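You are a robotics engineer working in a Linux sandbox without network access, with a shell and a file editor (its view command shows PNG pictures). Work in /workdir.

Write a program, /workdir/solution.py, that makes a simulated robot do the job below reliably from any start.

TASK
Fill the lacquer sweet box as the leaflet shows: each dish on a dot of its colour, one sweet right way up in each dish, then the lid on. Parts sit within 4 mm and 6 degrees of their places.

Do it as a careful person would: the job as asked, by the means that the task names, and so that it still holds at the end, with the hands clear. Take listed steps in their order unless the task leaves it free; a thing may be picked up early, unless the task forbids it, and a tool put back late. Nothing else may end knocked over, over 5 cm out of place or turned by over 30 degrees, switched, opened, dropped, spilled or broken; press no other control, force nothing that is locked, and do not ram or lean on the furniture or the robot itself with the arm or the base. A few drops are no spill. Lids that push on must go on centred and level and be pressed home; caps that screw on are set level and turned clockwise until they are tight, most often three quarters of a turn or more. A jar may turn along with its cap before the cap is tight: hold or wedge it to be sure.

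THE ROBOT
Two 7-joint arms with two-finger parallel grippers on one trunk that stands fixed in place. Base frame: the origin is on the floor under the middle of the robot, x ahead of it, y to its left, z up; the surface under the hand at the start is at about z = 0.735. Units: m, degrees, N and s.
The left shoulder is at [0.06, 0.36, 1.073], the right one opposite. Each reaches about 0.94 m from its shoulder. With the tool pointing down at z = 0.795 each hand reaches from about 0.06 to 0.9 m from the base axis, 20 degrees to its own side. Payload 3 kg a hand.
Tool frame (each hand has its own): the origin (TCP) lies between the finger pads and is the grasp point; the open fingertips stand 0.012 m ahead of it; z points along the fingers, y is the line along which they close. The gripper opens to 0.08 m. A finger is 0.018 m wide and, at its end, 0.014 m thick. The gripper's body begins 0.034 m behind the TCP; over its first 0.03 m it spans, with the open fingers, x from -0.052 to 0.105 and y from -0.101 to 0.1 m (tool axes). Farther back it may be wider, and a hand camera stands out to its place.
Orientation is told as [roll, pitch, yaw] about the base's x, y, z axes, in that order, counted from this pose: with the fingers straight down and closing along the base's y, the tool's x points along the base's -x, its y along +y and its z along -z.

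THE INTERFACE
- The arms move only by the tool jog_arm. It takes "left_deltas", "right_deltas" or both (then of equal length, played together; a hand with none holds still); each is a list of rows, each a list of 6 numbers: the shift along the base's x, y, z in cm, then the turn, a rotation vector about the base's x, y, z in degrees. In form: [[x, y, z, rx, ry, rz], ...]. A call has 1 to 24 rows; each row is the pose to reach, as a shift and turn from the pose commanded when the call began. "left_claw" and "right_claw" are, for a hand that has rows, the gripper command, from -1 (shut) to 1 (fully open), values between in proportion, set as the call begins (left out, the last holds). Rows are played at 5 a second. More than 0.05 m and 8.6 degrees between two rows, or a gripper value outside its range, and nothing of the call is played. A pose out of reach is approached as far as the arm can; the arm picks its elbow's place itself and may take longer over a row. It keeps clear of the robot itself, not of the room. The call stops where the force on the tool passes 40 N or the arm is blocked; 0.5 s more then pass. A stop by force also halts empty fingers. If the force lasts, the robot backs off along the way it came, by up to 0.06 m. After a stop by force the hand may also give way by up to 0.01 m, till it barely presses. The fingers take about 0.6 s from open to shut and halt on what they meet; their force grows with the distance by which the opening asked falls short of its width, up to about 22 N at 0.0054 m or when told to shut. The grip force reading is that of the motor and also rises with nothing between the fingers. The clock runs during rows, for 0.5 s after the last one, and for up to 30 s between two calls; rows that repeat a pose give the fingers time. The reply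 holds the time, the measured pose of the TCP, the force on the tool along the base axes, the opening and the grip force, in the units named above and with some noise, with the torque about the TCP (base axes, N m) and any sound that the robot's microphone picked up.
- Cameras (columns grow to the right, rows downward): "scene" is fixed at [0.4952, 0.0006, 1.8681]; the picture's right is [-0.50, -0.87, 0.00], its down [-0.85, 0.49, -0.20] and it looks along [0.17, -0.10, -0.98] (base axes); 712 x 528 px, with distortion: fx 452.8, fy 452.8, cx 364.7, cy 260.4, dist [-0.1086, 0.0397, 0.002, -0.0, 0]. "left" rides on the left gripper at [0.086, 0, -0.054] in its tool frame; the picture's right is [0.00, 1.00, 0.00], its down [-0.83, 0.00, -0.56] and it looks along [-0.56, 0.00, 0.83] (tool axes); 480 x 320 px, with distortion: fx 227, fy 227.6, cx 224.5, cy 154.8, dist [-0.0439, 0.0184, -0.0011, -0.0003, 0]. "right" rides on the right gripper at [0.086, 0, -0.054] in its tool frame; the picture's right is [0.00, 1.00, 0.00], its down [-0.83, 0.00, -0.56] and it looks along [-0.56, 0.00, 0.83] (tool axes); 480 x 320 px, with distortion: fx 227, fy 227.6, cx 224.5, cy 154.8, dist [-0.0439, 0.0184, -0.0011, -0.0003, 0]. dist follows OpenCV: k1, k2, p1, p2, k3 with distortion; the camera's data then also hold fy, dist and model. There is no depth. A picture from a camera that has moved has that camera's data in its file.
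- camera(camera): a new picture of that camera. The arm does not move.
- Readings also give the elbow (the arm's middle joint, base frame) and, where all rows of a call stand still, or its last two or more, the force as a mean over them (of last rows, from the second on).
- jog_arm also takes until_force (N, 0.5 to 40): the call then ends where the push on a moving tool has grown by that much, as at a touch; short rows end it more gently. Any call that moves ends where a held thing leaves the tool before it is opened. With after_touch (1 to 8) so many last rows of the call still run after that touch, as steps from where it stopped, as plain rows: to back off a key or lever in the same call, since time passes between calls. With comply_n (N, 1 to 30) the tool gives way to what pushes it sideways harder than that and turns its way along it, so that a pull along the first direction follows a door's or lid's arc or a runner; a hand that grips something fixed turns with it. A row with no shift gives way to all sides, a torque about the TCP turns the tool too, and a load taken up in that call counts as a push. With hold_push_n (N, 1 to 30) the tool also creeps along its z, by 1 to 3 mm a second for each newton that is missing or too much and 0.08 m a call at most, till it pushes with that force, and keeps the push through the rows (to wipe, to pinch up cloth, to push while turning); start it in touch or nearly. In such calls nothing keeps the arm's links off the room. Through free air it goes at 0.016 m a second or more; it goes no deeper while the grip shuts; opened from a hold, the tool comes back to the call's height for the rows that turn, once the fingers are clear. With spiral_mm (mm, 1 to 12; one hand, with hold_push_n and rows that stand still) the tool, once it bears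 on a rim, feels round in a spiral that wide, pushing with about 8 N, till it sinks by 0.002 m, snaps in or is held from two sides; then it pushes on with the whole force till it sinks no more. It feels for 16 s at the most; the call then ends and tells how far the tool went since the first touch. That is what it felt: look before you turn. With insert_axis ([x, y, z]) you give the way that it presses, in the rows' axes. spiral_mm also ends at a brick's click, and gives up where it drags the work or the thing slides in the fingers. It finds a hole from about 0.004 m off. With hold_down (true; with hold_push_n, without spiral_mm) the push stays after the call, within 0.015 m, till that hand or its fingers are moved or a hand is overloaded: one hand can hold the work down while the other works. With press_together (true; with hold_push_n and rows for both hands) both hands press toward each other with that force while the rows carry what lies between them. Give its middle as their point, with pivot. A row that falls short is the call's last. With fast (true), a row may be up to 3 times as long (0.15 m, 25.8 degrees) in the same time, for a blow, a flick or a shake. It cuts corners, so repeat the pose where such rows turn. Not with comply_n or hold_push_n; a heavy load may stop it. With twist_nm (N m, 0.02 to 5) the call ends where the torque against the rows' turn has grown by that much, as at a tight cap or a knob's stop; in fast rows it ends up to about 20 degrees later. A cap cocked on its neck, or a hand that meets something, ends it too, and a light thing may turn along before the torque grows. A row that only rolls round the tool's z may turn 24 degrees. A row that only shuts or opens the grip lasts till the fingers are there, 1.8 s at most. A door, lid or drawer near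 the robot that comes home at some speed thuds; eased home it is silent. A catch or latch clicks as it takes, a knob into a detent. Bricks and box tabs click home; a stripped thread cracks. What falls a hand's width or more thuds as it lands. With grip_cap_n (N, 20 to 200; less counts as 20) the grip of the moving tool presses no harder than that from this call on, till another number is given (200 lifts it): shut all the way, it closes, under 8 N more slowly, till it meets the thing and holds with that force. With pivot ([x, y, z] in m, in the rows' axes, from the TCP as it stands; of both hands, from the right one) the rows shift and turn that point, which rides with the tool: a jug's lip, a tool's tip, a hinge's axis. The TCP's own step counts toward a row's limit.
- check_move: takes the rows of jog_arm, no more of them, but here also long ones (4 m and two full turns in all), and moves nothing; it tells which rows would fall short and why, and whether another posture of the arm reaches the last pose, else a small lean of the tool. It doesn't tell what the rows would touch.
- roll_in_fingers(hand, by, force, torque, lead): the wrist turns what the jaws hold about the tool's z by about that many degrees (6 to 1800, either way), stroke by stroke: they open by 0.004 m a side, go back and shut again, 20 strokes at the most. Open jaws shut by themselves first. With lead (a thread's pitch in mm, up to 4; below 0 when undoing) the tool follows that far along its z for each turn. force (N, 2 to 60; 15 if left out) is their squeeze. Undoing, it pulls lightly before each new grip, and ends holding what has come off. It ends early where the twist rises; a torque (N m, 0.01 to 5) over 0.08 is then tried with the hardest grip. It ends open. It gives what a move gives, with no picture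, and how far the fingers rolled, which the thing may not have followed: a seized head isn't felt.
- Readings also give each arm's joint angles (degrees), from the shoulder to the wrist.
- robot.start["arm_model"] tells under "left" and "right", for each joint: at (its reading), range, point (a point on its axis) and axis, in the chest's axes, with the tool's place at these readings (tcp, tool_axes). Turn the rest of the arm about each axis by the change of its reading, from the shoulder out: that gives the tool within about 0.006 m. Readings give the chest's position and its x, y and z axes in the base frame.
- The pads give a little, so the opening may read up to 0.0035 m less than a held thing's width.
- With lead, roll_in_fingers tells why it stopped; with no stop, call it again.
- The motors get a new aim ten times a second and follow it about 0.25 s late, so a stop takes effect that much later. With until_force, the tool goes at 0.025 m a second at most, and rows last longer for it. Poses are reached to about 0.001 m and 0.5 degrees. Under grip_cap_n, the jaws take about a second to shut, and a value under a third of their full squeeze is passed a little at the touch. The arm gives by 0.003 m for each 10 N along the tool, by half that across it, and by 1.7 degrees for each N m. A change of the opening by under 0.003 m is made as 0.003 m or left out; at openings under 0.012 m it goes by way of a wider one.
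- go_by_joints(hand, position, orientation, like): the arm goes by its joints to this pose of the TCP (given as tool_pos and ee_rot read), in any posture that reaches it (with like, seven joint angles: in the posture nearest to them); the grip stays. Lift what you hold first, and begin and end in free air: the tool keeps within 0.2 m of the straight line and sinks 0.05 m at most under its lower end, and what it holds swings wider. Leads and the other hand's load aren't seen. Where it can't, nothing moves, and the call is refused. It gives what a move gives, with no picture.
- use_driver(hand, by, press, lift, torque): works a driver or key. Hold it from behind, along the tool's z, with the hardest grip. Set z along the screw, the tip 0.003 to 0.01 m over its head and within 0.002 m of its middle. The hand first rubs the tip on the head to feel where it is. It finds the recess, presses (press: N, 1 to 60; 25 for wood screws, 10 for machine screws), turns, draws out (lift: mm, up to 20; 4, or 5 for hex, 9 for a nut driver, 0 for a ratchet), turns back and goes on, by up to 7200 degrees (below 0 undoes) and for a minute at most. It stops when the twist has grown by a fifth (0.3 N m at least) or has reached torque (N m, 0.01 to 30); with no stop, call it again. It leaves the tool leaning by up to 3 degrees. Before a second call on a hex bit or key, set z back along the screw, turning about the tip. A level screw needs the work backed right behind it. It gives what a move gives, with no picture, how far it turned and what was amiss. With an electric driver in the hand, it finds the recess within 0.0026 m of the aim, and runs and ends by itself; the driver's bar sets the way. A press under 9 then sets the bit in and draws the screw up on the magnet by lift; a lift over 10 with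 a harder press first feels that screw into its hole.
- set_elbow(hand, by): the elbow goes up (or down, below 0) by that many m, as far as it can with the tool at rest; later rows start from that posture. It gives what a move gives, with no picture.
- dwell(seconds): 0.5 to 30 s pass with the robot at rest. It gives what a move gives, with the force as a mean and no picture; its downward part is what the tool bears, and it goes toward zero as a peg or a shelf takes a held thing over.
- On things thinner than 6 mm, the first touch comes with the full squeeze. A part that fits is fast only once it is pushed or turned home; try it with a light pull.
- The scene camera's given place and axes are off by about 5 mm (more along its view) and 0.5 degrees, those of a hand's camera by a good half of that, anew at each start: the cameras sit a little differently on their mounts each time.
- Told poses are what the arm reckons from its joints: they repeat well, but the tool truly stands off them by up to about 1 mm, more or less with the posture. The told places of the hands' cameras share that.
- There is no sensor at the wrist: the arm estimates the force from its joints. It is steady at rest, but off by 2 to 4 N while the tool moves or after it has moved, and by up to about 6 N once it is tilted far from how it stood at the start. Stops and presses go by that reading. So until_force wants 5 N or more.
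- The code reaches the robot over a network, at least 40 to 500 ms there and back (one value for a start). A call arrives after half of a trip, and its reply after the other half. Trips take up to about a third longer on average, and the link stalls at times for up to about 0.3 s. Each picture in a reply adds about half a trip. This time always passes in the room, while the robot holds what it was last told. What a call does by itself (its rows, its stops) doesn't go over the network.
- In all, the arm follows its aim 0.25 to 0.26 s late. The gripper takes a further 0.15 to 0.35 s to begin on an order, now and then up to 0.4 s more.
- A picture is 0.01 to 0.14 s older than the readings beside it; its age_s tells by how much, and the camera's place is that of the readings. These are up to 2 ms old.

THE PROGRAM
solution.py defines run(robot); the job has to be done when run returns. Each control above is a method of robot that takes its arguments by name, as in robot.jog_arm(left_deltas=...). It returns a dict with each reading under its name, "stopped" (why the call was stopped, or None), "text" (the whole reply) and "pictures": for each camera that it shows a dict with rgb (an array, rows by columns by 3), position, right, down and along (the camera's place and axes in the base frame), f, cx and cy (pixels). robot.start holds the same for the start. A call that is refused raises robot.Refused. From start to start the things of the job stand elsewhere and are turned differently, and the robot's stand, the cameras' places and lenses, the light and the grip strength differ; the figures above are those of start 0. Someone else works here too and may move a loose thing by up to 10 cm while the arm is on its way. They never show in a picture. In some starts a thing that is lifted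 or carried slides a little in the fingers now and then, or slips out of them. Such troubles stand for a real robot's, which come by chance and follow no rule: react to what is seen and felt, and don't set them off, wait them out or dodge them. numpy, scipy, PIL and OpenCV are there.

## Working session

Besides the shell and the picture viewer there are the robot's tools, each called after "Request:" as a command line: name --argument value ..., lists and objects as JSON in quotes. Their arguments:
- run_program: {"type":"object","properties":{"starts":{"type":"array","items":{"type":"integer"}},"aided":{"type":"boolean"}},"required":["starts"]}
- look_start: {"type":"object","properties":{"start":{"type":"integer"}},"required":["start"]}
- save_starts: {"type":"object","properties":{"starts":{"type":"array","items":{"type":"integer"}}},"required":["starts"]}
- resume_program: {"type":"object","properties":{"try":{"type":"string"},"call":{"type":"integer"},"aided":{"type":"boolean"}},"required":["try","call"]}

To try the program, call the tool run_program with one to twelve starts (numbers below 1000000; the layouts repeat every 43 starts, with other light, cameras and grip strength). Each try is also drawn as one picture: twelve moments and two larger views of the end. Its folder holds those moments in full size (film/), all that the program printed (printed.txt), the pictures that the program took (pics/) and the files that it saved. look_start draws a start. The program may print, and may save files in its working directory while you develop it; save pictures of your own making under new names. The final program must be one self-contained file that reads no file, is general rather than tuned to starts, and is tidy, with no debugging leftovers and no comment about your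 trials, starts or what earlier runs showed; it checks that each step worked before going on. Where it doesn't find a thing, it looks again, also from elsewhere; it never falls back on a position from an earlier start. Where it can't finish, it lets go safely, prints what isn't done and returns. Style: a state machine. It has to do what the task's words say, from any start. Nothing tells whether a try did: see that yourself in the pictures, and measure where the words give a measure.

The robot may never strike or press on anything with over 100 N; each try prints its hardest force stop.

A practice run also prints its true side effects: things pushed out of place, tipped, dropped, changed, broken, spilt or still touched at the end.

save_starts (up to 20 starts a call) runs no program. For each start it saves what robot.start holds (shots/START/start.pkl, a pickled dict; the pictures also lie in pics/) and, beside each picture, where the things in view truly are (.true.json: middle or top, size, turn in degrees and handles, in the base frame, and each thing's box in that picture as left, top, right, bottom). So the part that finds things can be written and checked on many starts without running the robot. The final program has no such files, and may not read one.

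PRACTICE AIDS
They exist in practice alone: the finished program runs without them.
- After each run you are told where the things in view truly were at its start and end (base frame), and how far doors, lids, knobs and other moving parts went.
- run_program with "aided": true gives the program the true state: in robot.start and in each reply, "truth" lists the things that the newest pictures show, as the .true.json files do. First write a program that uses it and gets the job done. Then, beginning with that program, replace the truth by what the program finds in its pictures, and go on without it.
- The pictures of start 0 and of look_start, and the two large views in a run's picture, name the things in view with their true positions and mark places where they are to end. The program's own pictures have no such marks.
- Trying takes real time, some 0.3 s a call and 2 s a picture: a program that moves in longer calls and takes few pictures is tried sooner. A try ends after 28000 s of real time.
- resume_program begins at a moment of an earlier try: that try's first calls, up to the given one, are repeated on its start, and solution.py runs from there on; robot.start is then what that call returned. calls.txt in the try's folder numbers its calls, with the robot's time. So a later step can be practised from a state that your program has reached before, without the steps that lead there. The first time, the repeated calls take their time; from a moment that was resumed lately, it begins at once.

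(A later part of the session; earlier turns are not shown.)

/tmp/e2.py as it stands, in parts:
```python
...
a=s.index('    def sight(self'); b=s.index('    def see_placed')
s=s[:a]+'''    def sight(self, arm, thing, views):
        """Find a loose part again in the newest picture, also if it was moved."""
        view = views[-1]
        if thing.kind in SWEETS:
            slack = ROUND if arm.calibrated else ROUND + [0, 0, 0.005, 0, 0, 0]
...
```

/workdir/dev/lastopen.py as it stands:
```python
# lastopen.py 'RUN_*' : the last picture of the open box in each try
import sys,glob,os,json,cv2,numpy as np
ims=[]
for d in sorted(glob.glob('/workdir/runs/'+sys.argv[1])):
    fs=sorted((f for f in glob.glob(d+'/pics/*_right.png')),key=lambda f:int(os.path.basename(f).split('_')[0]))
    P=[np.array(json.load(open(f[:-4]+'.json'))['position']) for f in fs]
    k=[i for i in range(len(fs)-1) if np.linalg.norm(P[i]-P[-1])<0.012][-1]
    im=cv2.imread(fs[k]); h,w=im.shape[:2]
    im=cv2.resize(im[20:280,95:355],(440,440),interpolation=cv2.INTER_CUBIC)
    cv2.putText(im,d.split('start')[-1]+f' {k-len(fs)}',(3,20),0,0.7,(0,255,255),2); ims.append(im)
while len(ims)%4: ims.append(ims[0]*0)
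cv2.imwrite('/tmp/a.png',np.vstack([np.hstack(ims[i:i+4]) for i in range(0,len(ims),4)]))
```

Request:
run_program --starts '[4338,4339,4340,4341,4342,4343,4344,4345,4346,4347,4348,4349]'

```text
start 4338: the program ran to its end; ended at 792 s after 389 calls; force stops 0; side effects: none; picture: runs/047_start4338/film.png
truly, at the start (base frame, m): pink fan dish middle [0.756, 0.192, 0.761], turned -90.0 degrees; mooncake middle [0.541, -0.336, 0.759], turned -21.0 degrees; green fan dish middle [0.756, 0.05, 0.761], turned -90.0 degrees; white pastry middle [0.456, -0.14, 0.754], turned -99.0 degrees; pink fan dish middle [0.636, 0.042, 0.761], turned 89.0 degrees; mooncake middle [0.5, -0.611, 0.759], turned 18.0 degrees; green fan dish middle [0.651, 0.192, 0.761], turned -90.0 degrees; white pastry middle [0.522, -0.447, 0.759], turned -90.0 degrees; pink fan dish middle [0.527, 0.227, 0.761], turned 5.0 degrees; mooncake middle [0.529, -0.184, 0.759], turned 75.0 degrees; green fan dish middle [0.546, 0.05, 0.761], turned -90.0 degrees; white pastry middle [0.454, -0.501, 0.753], turned 75.0 degrees; yellow six-sided dish middle [0.527, -0.069, 0.761], turned 179.0 degrees; dried persimmon middle [0.455, -0.326, 0.751], turned -30.0 degrees; lacquer lid middle [0.692, -0.485, 0.768], turned -90.0 degrees; sweet box board middle [0.64, -0.18, 0.741], turned -90.0 degrees
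truly, at the end (base frame, m): pink fan dish middle [0.729, -0.124, 0.767], turned 150.0 degrees; green fan dish middle [0.762, -0.18, 0.767], turned 90.0 degrees; green fan dish middle [0.665, -0.238, 0.767], turned -30.0 degrees; green fan dish middle [0.665, -0.125, 0.767], turned -150.0 degrees; lacquer lid middle [0.698, -0.181, 0.803], turned -90.0 degrees; nine-dot tile middle [0.398, 0.51, 0.74], turned 0.0 degrees; seven-dot tile middle [0.428, 0.51, 0.74], turned 0.0 degrees; eight-dot tile middle [0.367, 0.51, 0.74], turned 0.0 degrees; six-dot tile middle [0.458, 0.51, 0.74], turned -1.0 degrees; five-dot tile middle [0.489, 0.51, 0.74], turned 0.0 degrees; one-bamboo tile middle [0.52, 0.51, 0.74], turned 0.0 degrees; four-dot tile middle [0.55, 0.51, 0.74], turned -1.0 degrees; four-bamboo tile middle [0.58, 0.51, 0.74], turned -1.0 degrees; nine-dot tile middle [0.26, 0.617, 0.74], turned -90.0 degrees; three-dot tile middle [0.611, 0.51, 0.74], turned 1.0 degrees; nine-bamboo tile middle [0.642, 0.51, 0.74], turned 0.0 degrees

start 4339: the program ran to its end; ended at 722 s after 425 calls; force stops 0; side effects: none; picture: runs/047_start4339/film.png
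truly, at the start (base frame, m): pink fan dish middle [0.856, 0.142, 0.761], turned -90.0 degrees; mooncake middle [0.588, -0.434, 0.759], turned 8.0 degrees; green fan dish middle [0.872, -0.034, 0.761], turned -134.0 degrees; white pastry middle [0.552, -0.197, 0.753], turned 93.0 degrees; pink fan dish middle [0.751, 0.0, 0.761], turned -90.0 degrees; mooncake middle [0.62, -0.613, 0.759], turned -82.0 degrees; green fan dish middle [0.751, 0.142, 0.761], turned -90.0 degrees; white pastry middle [0.585, -0.504, 0.759], turned 109.0 degrees; pink fan dish middle [0.64, 0.167, 0.761], turned 109.0 degrees; mooncake middle [0.598, -0.27, 0.759], turned -138.0 degrees; green fan dish middle [0.646, 0.0, 0.761], turned -90.0 degrees; white pastry middle [0.589, -0.731, 0.747], turned 179.0 degrees; yellow six-sided dish middle [0.618, -0.125, 0.761], turned -90.0 degrees; dried persimmon middle [0.579, -0.346, 0.757], turned -20.0 degrees; lacquer lid middle [0.792, -0.535, 0.768], turned -90.0 degrees; sweet box board middle [0.74, -0.23, 0.741], turned -90.0 degrees
truly, at the end (base frame, m): green fan dish middle [0.862, -0.231, 0.767], turned 89.0 degrees; lacquer lid middle [0.798, -0.231, 0.803], turned -90.0 degrees; eight-dot tile middle [0.467, 0.46, 0.74], turned 0.0 degrees; nine-dot tile middle [0.36, 0.567, 0.74], turned -90.0 degrees; nine-dot tile middle [0.498, 0.46, 0.74], turned 0.0 degrees; seven-dot tile middle [0.528, 0.46, 0.74], turned 0.0 degrees; six-dot tile middle [0.558, 0.46, 0.74], turned -1.0 degrees; five-dot tile middle [0.589, 0.46, 0.74], turned 0.0 degrees; one-bamboo tile middle [0.619, 0.46, 0.74], turned 0.0 degrees; four-dot tile middle [0.65, 0.46, 0.74], turned -1.0 degrees; four-bamboo tile middle [0.68, 0.46, 0.74],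 turned -1.0 degrees; three-dot tile middle [0.711, 0.46, 0.74], turned 1.0 degrees; nine-bamboo tile middle [0.511, 0.787, 0.732], turned -100.0 degrees; two-bamboo tile middle [0.69, 0.632, 0.732], turned 7.0 degrees; nine-bamboo tile middle [0.742, 0.46, 0.74], turned 0.0 degrees; four-dot tile middle [0.729, 0.612, 0.732], turned 7.0 degrees
setback: the pastry part is not in the fingers

start 4340: the program ran to its end; ended at 783 s after 425 calls; force stops 0; side effects: none; picture: runs/047_start4340/film.png
truly, at the start (base frame, m): pink fan dish middle [0.856, 0.242, 0.761], turned -90.0 degrees; mooncake middle [0.622, -0.324, 0.759], turned -90.0 degrees; green fan dish middle [0.856, 0.1, 0.761], turned -90.0 degrees; white pastry middle [0.622, -0.105, 0.759], turned -90.0 degrees; pink fan dish middle [0.751, 0.1, 0.761], turned -90.0 degrees; mooncake middle [0.607, -0.527, 0.759], turned 163.0 degrees; green fan dish middle [0.751, 0.242, 0.761], turned -90.0 degrees; white pastry middle [0.613, -0.175, 0.759], turned 45.0 degrees; pink fan dish middle [0.652, 0.302, 0.761], turned 96.0 degrees; mooncake middle [0.556, -0.34, 0.754], turned 2.0 degrees; green fan dish middle [0.633, 0.115, 0.761], turned 94.0 degrees; white pastry middle [0.617, -0.62, 0.747], turned -26.0 degrees; yellow six-sided dish middle [0.618, -0.025, 0.761], turned -90.0 degrees; dried persimmon middle [0.649, -0.256, 0.757], turned -107.0 degrees; lacquer lid middle [0.792, -0.435, 0.768], turned -90.0 degrees; sweet box board middle [0.74, -0.13, 0.741], turned -90.0 degrees
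truly, at the end (base frame, m): white pastry middle [0.767, -0.072, 0.769], turned -60.0 degrees; green fan dish middle [0.866, -0.131, 0.767], turned 90.0 degrees; lacquer lid middle [0.8, -0.132, 0.803], turned -90.0 degrees; seven-dot tile middle [0.528, 0.56, 0.74], turned 0.0 degrees; six-dot tile middle [0.558, 0.56, 0.74], turned -1.0 degrees; five-dot tile middle [0.589, 0.56, 0.74], turned 0.0 degrees; one-bamboo tile middle [0.62, 0.56, 0.74], turned 0.0 degrees; four-dot tile middle [0.65, 0.56, 0.74], turned -1.0 degrees; four-bamboo tile middle [0.68, 0.56, 0.74], turned -1.0 degrees; three-dot tile middle [0.711, 0.56, 0.74], turned 1.0 degrees; nine-bamboo tile middle [0.742, 0.56, 0.74], turned 0.0 degrees

start 4341: the program ran to its end; ended at 669 s after 408 calls; force stops 0; side effects: none; picture: runs/047_start4341/film.png
truly, at the start (base frame, m): pink fan dish middle [0.756, 0.292, 0.761], turned -90.0 degrees; mooncake middle [0.46, -0.262, 0.755], turned -173.0 degrees; green fan dish middle [0.756, 0.15, 0.761], turned -90.0 degrees; white pastry middle [0.458, 0.235, 0.754], turned 131.0 degrees; pink fan dish middle [0.651, 0.15, 0.761], turned -90.0 degrees; mooncake middle [0.563, -0.554, 0.747], turned -179.0 degrees; green fan dish middle [0.651, 0.292, 0.761], turned -90.0 degrees; white pastry middle [0.48, -0.367, 0.759], turned -57.0 degrees; pink fan dish middle [0.534, 0.36, 0.761], turned 17.0 degrees; mooncake middle [0.503, -0.112, 0.759], turned 0.0 degrees; green fan dish middle [0.546, 0.15, 0.761], turned -90.0 degrees; white pastry middle [0.488, -0.579, 0.747], turned 110.0 degrees; yellow six-sided dish middle [0.518, 0.025, 0.761], turned -90.0 degrees; dried persimmon middle [0.537, -0.224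, 0.757], turned 171.0 degrees; lacquer lid middle [0.692, -0.385, 0.768], turned -90.0 degrees; sweet box board middle [0.64, -0.08, 0.741], turned -90.0 degrees
truly, at the end (base frame, m): green fan dish middle [0.764, -0.081, 0.767], turned 89.0 degrees; lacquer lid middle [0.699, -0.081, 0.803], turned -91.0 degrees; nine-dot tile middle [0.398, 0.61, 0.74], turned 0.0 degrees; seven-dot tile middle [0.428, 0.61, 0.74], turned 0.0 degrees; eight-dot tile middle [0.367, 0.61, 0.74], turned 0.0 degrees; six-dot tile middle [0.458, 0.61, 0.74], turned -1.0 degrees; five-dot tile middle [0.489, 0.61, 0.74], turned 0.0 degrees; one-bamboo tile middle [0.52, 0.61, 0.74], turned 0.0 degrees; four-dot tile middle [0.55, 0.61, 0.74], turned -1.0 degrees; four-bamboo tile middle [0.581, 0.61, 0.74], turned -1.0 degrees; three-dot tile middle [0.611, 0.61, 0.74], turned 1.0 degrees; nine-dot tile middle [0.26, 0.717, 0.74], turned -90.0 degrees; nine-bamboo tile middle [0.642, 0.61, 0.74], turned 0.0 degrees; one-dot tile middle [0.672, 0.61, 0.74], turned 1.0 degrees; six-dot tile middle [0.703, 0.61, 0.74], turned 1.0 degrees; two-bamboo tile middle [0.59, 0.781, 0.732], turned 7.0 degrees

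start 4342: the program ran to its end; ended at 706 s after 386 calls; force stops 0; side effects: none; picture: runs/047_start4342/film.png
truly, at the start (base frame, m): pink fan dish middle [0.756, 0.242, 0.761], turned -90.0 degrees; mooncake middle [0.522, -0.324, 0.759], turned -90.0 degrees; green fan dish middle [0.764, 0.083, 0.761], turned -102.0 degrees; white pastry middle [0.543, -0.117, 0.759], turned -104.0 degrees; pink fan dish middle [0.651, 0.1, 0.761], turned -90.0 degrees; mooncake middle [0.528, -0.568, 0.759], turned 39.0 degrees; green fan dish middle [0.651, 0.242, 0.761], turned -90.0 degrees; white pastry middle [0.522, -0.397, 0.759], turned -90.0 degrees; pink fan dish middle [0.528, 0.269, 0.761], turned 22.0 degrees; mooncake middle [0.463, -0.171, 0.757], turned 167.0 degrees; green fan dish middle [0.546, 0.1, 0.761], turned -90.0 degrees; yellow six-sided dish middle [0.536, -0.029, 0.761], turned 122.0 degrees; dried persimmon middle [0.474, -0.238, 0.757], turned 165.0 degrees; lacquer lid middle [0.692, -0.435, 0.768], turned -90.0 degrees; lacquer sweet box middle [0.698, -0.13, 0.77], turned -90.0 degrees; sweet box board middle [0.64, -0.13, 0.741], turned -90.0 degrees
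truly, at the end (base frame, m): green fan dish middle [0.763, -0.13, 0.767], turned 91.0 degrees; lacquer lid middle [0.698, -0.131, 0.803], turned -90.0 degrees; nine-dot tile middle [0.398, 0.56, 0.74], turned 0.0 degrees; eight-dot tile middle [0.367, 0.56, 0.74], turned 0.0 degrees; six-dot tile middle [0.458, 0.56, 0.74], turned -1.0 degrees; five-dot tile middle [0.489, 0.56, 0.74], turned 0.0 degrees; one-bamboo tile middle [0.52, 0.56, 0.74], turned 0.0 degrees; four-dot tile middle [0.55, 0.56, 0.74], turned -1.0 degrees; four-bamboo tile middle [0.58, 0.56, 0.74], turned -1.0 degrees; three-dot tile middle [0.611, 0.56, 0.74], turned 1.0 degrees; nine-bamboo tile middle [0.642, 0.56, 0.74], turned 0.0 degrees; one-dot tile middle [0.672, 0.56, 0.74], turned 1.0 degrees; six-dot tile middle [0.703, 0.56, 0.74], turned 1.0 degrees; two-bamboo tile middle [0.59, 0.731, 0.732], turned 7.0 degrees; four-dot tile middle [0.629, 0.712, 0.732], turned 7.0 degrees; six-dot tile middle [0.733, 0.56, 0.74], turned 1.0 degrees
setback: the pink part lies otherwise than thought
setback: the mooncake part lies otherwise than thought

start 4343: the program ran to its end; ended at 770 s after 378 calls; force stops 0; side effects: none; picture: runs/047_start4343/film.png
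truly, at the start (base frame, m): pink fan dish middle [0.856, 0.192, 0.761], turned -90.0 degrees; mooncake middle [0.585, -0.368, 0.759], turned 12.0 degrees; green fan dish middle [0.856, 0.05, 0.761], turned -90.0 degrees; white pastry middle [0.599, -0.204, 0.759], turned 126.0 degrees; pink fan dish middle [0.74, 0.033, 0.761], turned 108.0 degrees; mooncake middle [0.638, -0.669, 0.747], turned -49.0 degrees; green fan dish middle [0.749, 0.23, 0.761], turned 113.0 degrees; white pastry middle [0.622, -0.447, 0.759], turned -90.0 degrees; pink fan dish middle [0.646, 0.192, 0.761], turned -90.0 degrees; mooncake middle [0.562, 0.055, 0.756], turned -63.0 degrees; green fan dish middle [0.646, 0.05, 0.761], turned -90.0 degrees; white pastry middle [0.611, -0.6, 0.759], turned -13.0 degrees; yellow six-sided dish middle [0.618, -0.075, 0.761], turned -90.0 degrees; dried persimmon middle [0.645, -0.282, 0.757], turned -124.0 degrees; lacquer lid middle [0.792, -0.485, 0.768], turned -90.0 degrees; sweet box board middle [0.74, -0.18, 0.741], turned -90.0 degrees
truly, at the end (base frame, m): green fan dish middle [0.862, -0.181, 0.767], turned 90.0 degrees; mooncake middle [0.831, -0.123, 0.769], turned -44.0 degrees; lacquer lid middle [0.798, -0.182, 0.803], turned -90.0 degrees; five-dot tile middle [0.589, 0.51, 0.74], turned 0.0 degrees; one-bamboo tile middle [0.62, 0.51, 0.74], turned 0.0 degrees; four-dot tile middle [0.65, 0.51, 0.74], turned -1.0 degrees; four-bamboo tile middle [0.68, 0.51, 0.74], turned -1.0 degrees; three-dot tile middle [0.711, 0.51, 0.74], turned 1.0 degrees; nine-bamboo tile middle [0.742, 0.51, 0.74], turned 0.0 degrees; two-bamboo tile middle [0.69, 0.681, 0.732], turned 7.0 degrees; nine-bamboo tile middle [0.511, 0.837,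 0.732], turned -100.0 degrees; one-dot tile middle [0.772, 0.51, 0.74], turned 1.0 degrees; four-dot tile middle [0.729, 0.662, 0.732], turned 7.0 degrees
setback: the mooncake part lies otherwise than thought

start 4344: the program ran to its end; ended at 905 s after 514 calls; force stops 0; side effects: none; picture: runs/047_start4344/film.png
truly, at the start (base frame, m): pink fan dish middle [0.756, 0.242, 0.761], turned -90.0 degrees; mooncake middle [0.522, -0.324, 0.759], turned -90.0 degrees; green fan dish middle [0.756, 0.054, 0.761], turned -12.0 degrees; white pastry middle [0.456, -0.273, 0.754], turned 85.0 degrees; pink fan dish middle [0.651, 0.1, 0.761], turned -90.0 degrees; mooncake middle [0.531, -0.591, 0.755], turned -178.0 degrees; green fan dish middle [0.651, 0.242, 0.761], turned -90.0 degrees; white pastry middle [0.483, -0.108, 0.759], turned 132.0 degrees; pink fan dish middle [0.552, 0.301, 0.761], turned -113.0 degrees; mooncake middle [0.459, -0.183, 0.755], turned 113.0 degrees; green fan dish middle [0.553, 0.121, 0.761], turned -87.0 degrees; white pastry middle [0.451, -0.442, 0.753], turned -104.0 degrees; yellow six-sided dish middle [0.518, -0.025, 0.761], turned -90.0 degrees; dried persimmon middle [0.522, -0.251, 0.757], turned -90.0 degrees; lacquer lid middle [0.692, -0.435, 0.768], turned -90.0 degrees; sweet box board middle [0.64, -0.13, 0.741], turned -90.0 degrees
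truly, at the end (base frame, m): green fan dish middle [0.763, -0.131, 0.767], turned 90.0 degrees; lacquer lid middle [0.699, -0.13, 0.803], turned -90.0 degrees; nine-dot tile middle [0.398, 0.56, 0.74], turned 0.0 degrees; eight-dot tile middle [0.367, 0.56, 0.74], turned 0.0 degrees; nine-dot tile middle [0.26, 0.667, 0.74], turned -90.0 degrees
setback: the sweet and the box don't show together
setback: a fallen pastry had to be picked up
setback: a fallen pastry had to be picked up

start 4345: the program ran to its end; ended at 945 s after 472 calls; force stops 0; side effects: none; picture: runs/047_start4345/film.png
truly, at the start (base frame, m): pink fan dish middle [0.756, 0.092, 0.761], turned -90.0 degrees; mooncake middle [0.453, -0.525, 0.754], turned 126.0 degrees; green fan dish middle [0.75, -0.08, 0.761], turned -79.0 degrees; white pastry middle [0.543, -0.26, 0.759], turned 169.0 degrees; pink fan dish middle [0.651, -0.05, 0.761], turned -90.0 degrees; mooncake middle [0.473, -0.688, 0.759], turned -84.0 degrees; green fan dish middle [0.651, 0.092, 0.761], turned -90.0 degrees; white pastry middle [0.522, -0.547, 0.759], turned -90.0 degrees; pink fan dish middle [0.546, 0.092, 0.761], turned -90.0 degrees; mooncake middle [0.549, -0.323, 0.759], turned 172.0 degrees; green fan dish middle [0.53, -0.053, 0.761], turned 135.0 degrees; white pastry middle [0.599, -0.761, 0.747], turned -171.0 degrees; yellow six-sided dish middle [0.518, -0.175, 0.761], turned -90.0 degrees; dried persimmon middle [0.482, -0.446, 0.757], turned 55.0 degrees; lacquer lid middle [0.692, -0.585, 0.768], turned -90.0 degrees; sweet box board middle [0.64, -0.28, 0.741], turned -90.0 degrees
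truly, at the end (base frame, m): pink fan dish middle [0.729, -0.335, 0.767], turned 30.0 degrees; green fan dish middle [0.664, -0.335, 0.767], turned -30.0 degrees; green fan dish middle [0.665, -0.223, 0.767], turned -151.0 degrees; green fan dish middle [0.762, -0.28, 0.767], turned 90.0 degrees; lacquer lid middle [0.697, -0.28, 0.803], turned -90.0 degrees; nine-dot tile middle [0.398, 0.41, 0.74], turned 0.0 degrees; seven-dot tile middle [0.428, 0.41, 0.74], turned 0.0 degrees; eight-dot tile middle [0.367, 0.41, 0.74], turned 0.0 degrees; two-bamboo tile middle [0.59, 0.582, 0.732], turned 7.0 degrees; three-dot tile middle [0.611, 0.41, 0.74], turned 1.0 degrees; four-dot tile middle [0.629, 0.562, 0.732], turned 7.0 degrees; nine-bamboo tile middle [0.642, 0.41, 0.74], turned 0.0 degrees; one-dot tile middle [0.672, 0.41, 0.74], turned 1.0 degrees; six-dot tile middle [0.703, 0.41, 0.74], turned 1.0 degrees; sweet box board middle [0.64, -0.28, 0.741], turned -90.0 degrees; six-dot tile middle [0.733, 0.41, 0.74], turned 1.0 degrees
setback: the sweet and the box don't show together
setback: the mooncake part lies otherwise than thought
setback: the pastry part is not where it was
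setback: the pastry part is not in the fingers

start 4346: the program ran to its end; ended at 817 s after 462 calls; force stops 0; side effects: none; picture: runs/047_start4346/film.png
truly, at the start (base frame, m): pink fan dish middle [0.856, 0.242, 0.761], turned -90.0 degrees; mooncake middle [0.631, -0.34, 0.759], turned -1.0 degrees; green fan dish middle [0.856, 0.1, 0.761], turned -90.0 degrees; white pastry middle [0.649, -0.205, 0.759], turned -51.0 degrees; pink fan dish middle [0.751, 0.1, 0.761], turned -90.0 degrees; mooncake middle [0.637, -0.484, 0.759], turned 177.0 degrees; green fan dish middle [0.751, 0.242, 0.761], turned -90.0 degrees; white pastry middle [0.622, -0.397, 0.759], turned -90.0 degrees; pink fan dish middle [0.646, 0.242, 0.761], turned -90.0 degrees; mooncake middle [0.574, -0.17, 0.759], turned -2.0 degrees; green fan dish middle [0.636, 0.102, 0.761], turned 86.0 degrees; white pastry middle [0.555, -0.6, 0.747], turned 128.0 degrees; yellow six-sided dish middle [0.58, -0.086, 0.761], turned 174.0 degrees; dried persimmon middle [0.553, -0.311, 0.751], turned -56.0 degrees; lacquer lid middle [0.792, -0.435, 0.768], turned -90.0 degrees; sweet box board middle [0.74, -0.13, 0.741], turned -90.0 degrees
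truly, at the end (base frame, m): green fan dish middle [0.862, -0.13, 0.767], turned 90.0 degrees; lacquer lid middle [0.798, -0.132, 0.803], turned -90.0 degrees; three-dot tile middle [0.711, 0.56, 0.74], turned 1.0 degrees; nine-bamboo tile middle [0.742, 0.56, 0.74], turned 0.0 degrees; one-dot tile middle [0.772, 0.56, 0.74], turned 1.0 degrees
setback: the persimmon part left the fingers

start 4347: the program ran to its end; ended at 731 s after 376 calls; force stops 0; side effects: none; picture: runs/047_start4347/film.png
truly, at the start (base frame, m): pink fan dish middle [0.856, 0.142, 0.761], turned -90.0 degrees; mooncake middle [0.64, -0.434, 0.759], turned -117.0 degrees; green fan dish middle [0.856, 0.0, 0.761], turned -90.0 degrees; white pastry middle [0.622, -0.205, 0.759], turned -90.0 degrees; pink fan dish middle [0.751, 0.0, 0.761], turned -90.0 degrees; mooncake middle [0.628, -0.611, 0.759], turned -15.0 degrees; green fan dish middle [0.751, 0.142, 0.761], turned -90.0 degrees; white pastry middle [0.623, -0.51, 0.759], turned -45.0 degrees; pink fan dish middle [0.632, 0.142, 0.761], turned -157.0 degrees; mooncake middle [0.579, -0.281, 0.759], turned -144.0 degrees; green fan dish middle [0.646, 0.0, 0.761], turned -90.0 degrees; white pastry middle [0.554, -0.605, 0.753], turned -114.0 degrees; yellow six-sided dish middle [0.618, -0.125, 0.761], turned -90.0 degrees; dried persimmon middle [0.648, -0.362, 0.757], turned 179.0 degrees; lacquer lid middle [0.792, -0.535, 0.768], turned -90.0 degrees; sweet box board middle [0.74, -0.23, 0.741], turned -90.0 degrees
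truly, at the end (base frame, m): green fan dish middle [0.862, -0.231, 0.767], turned 90.0 degrees; lacquer lid middle [0.798, -0.231, 0.803], turned -90.0 degrees; nine-dot tile middle [0.498, 0.46, 0.74], turned 0.0 degrees; seven-dot tile middle [0.528, 0.46, 0.74], turned 0.0 degrees; six-dot tile middle [0.558, 0.46, 0.74], turned -1.0 degrees; five-dot tile middle [0.589, 0.46, 0.74], turned 0.0 degrees; one-bamboo tile middle [0.619, 0.46, 0.74], turned 0.0 degrees; four-dot tile middle [0.65, 0.46, 0.74], turned -1.0 degrees; four-bamboo tile middle [0.68, 0.46, 0.74], turned -1.0 degrees; three-dot tile middle [0.711, 0.46, 0.74], turned 1.0 degrees; nine-bamboo tile middle [0.511, 0.787, 0.732], turned -100.0 degrees; two-bamboo tile middle [0.69, 0.632, 0.732], turned 7.0 degrees; nine-bamboo tile middle [0.742, 0.46, 0.74], turned 0.0 degrees; four-dot tile middle [0.729, 0.612, 0.732], turned 7.0 degrees; one-dot tile middle [0.772, 0.46, 0.74], turned 1.0 degrees

start 4348: the program ran to its end; ended at 823 s after 469 calls; force stops 0; side effects: none; picture: runs/047_start4348/film.png
truly, at the start (base frame, m): pink fan dish middle [0.856, 0.192, 0.761], turned -90.0 degrees; mooncake middle [0.563, -0.39, 0.757], turned 91.0 degrees; green fan dish middle [0.856, 0.05, 0.761], turned -90.0 degrees; white pastry middle [0.622, -0.155, 0.759], turned -90.0 degrees; pink fan dish middle [0.751, 0.05, 0.761], turned -90.0 degrees; mooncake middle [0.584, -0.625, 0.759], turned 60.0 degrees; green fan dish middle [0.751, 0.192, 0.761], turned -90.0 degrees; white pastry middle [0.634, -0.371, 0.759], turned 80.0 degrees; pink fan dish middle [0.648, 0.24, 0.761], turned 79.0 degrees; mooncake middle [0.559, -0.222, 0.755], turned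 107.0 degrees; green fan dish middle [0.646, 0.05, 0.761], turned -90.0 degrees; white pastry middle [0.573, -0.518, 0.759], turned 145.0 degrees; yellow six-sided dish middle [0.618, -0.075, 0.761], turned -90.0 degrees; dried persimmon middle [0.622, -0.301, 0.757], turned -90.0 degrees; lacquer lid middle [0.792, -0.485, 0.768], turned -90.0 degrees; sweet box board middle [0.74, -0.18, 0.741], turned -90.0 degrees
truly, at the end (base frame, m): green fan dish middle [0.862, -0.18, 0.767], turned 90.0 degrees; lacquer lid middle [0.798, -0.179, 0.803], turned -90.0 degrees; seven-dot tile middle [0.528, 0.51, 0.74], turned 0.0 degrees; six-dot tile middle [0.558, 0.51, 0.74], turned -1.0 degrees; five-dot tile middle [0.589, 0.51, 0.74], turned 0.0 degrees; one-bamboo tile middle [0.619, 0.51, 0.74], turned 0.0 degrees; four-dot tile middle [0.65, 0.51, 0.74], turned -1.0 degrees; four-bamboo tile middle [0.68, 0.51, 0.74], turned -1.0 degrees; three-dot tile middle [0.711, 0.51, 0.74], turned 1.0 degrees; nine-bamboo tile middle [0.742, 0.51, 0.74], turned 0.0 degrees; one-dot tile middle [0.772, 0.51, 0.74], turned 1.0 degrees
setback: the yellow part is not where it was
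setback: the mooncake part lies otherwise than thought
setback: the mooncake part is not where it was

start 4349: the program ran to its end; ended at 742 s after 413 calls; force stops 0; side effects: none; picture: runs/047_start4349/film.png
truly, at the start (base frame, m): pink fan dish middle [0.806, 0.192, 0.761], turned -90.0 degrees; mooncake middle [0.507, -0.431, 0.754], turned -101.0 degrees; green fan dish middle [0.806, 0.05, 0.761], turned -90.0 degrees; white pastry middle [0.508, -0.221, 0.754], turned -165.0 degrees; pink fan dish middle [0.701, 0.05, 0.761], turned -90.0 degrees; mooncake middle [0.531, -0.521, 0.759], turned -159.0 degrees; green fan dish middle [0.701, 0.192, 0.761], turned -90.0 degrees; white pastry middle [0.572, -0.447, 0.759], turned -90.0 degrees; pink fan dish middle [0.598, 0.262, 0.761], turned -73.0 degrees; mooncake middle [0.505, -0.336, 0.754], turned 94.0 degrees; green fan dish middle [0.596, 0.05, 0.761], turned -90.0 degrees; white pastry middle [0.507, -0.658, 0.747], turned -137.0 degrees; yellow six-sided dish middle [0.568, -0.075, 0.761], turned -90.0 degrees; dried persimmon middle [0.589, -0.173, 0.757], turned 134.0 degrees; lacquer lid middle [0.742, -0.485, 0.768], turned -90.0 degrees; sweet box board middle [0.69, -0.18, 0.741], turned -90.0 degrees
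truly, at the end (base frame, m): green fan dish middle [0.815, -0.18, 0.767], turned 90.0 degrees; lacquer lid middle [0.751, -0.181, 0.803], turned -90.0 degrees; six-dot tile middle [0.508, 0.51, 0.74], turned -1.0 degrees; five-dot tile middle [0.539, 0.51, 0.74], turned 0.0 degrees; one-bamboo tile middle [0.57, 0.51, 0.74], turned 0.0 degrees; four-dot tile middle [0.6, 0.51, 0.74], turned -1.0 degrees; four-bamboo tile middle [0.63, 0.51, 0.74], turned -1.0 degrees; three-dot tile middle [0.661, 0.51, 0.74], turned 1.0 degrees; nine-bamboo tile middle [0.692, 0.51, 0.74], turned 0.0 degrees; two-bamboo tile middle [0.64, 0.681, 0.732], turned 7.0 degrees; one-dot tile middle [0.722, 0.51, 0.74], turned 1.0 degrees; four-dot tile middle [0.679, 0.662, 0.732], turned 7.0 degrees; six-dot tile middle [0.753, 0.51, 0.74], turned 1.0 degrees; nine-bamboo tile middle [0.461, 0.837, 0.732], turned -100.0 degrees
setback: the pastry part lies otherwise than thought
```

```bash
cd /workdir; cp solution.py /tmp/final_047.py; rm -rf /tmp/src_bak_047; cp -r src /tmp/src_bak_047; python dev/lastopen.py '047_*'; python -c "
import cv2; im=cv2.imread('/tmp/a.png'); cv2.imwrite('/tmp/a.png',cv2.resize(im,None,fx=0.72,fy=0.72,interpolation=cv2.INTER_AREA))"
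```

```text
(no output)
```

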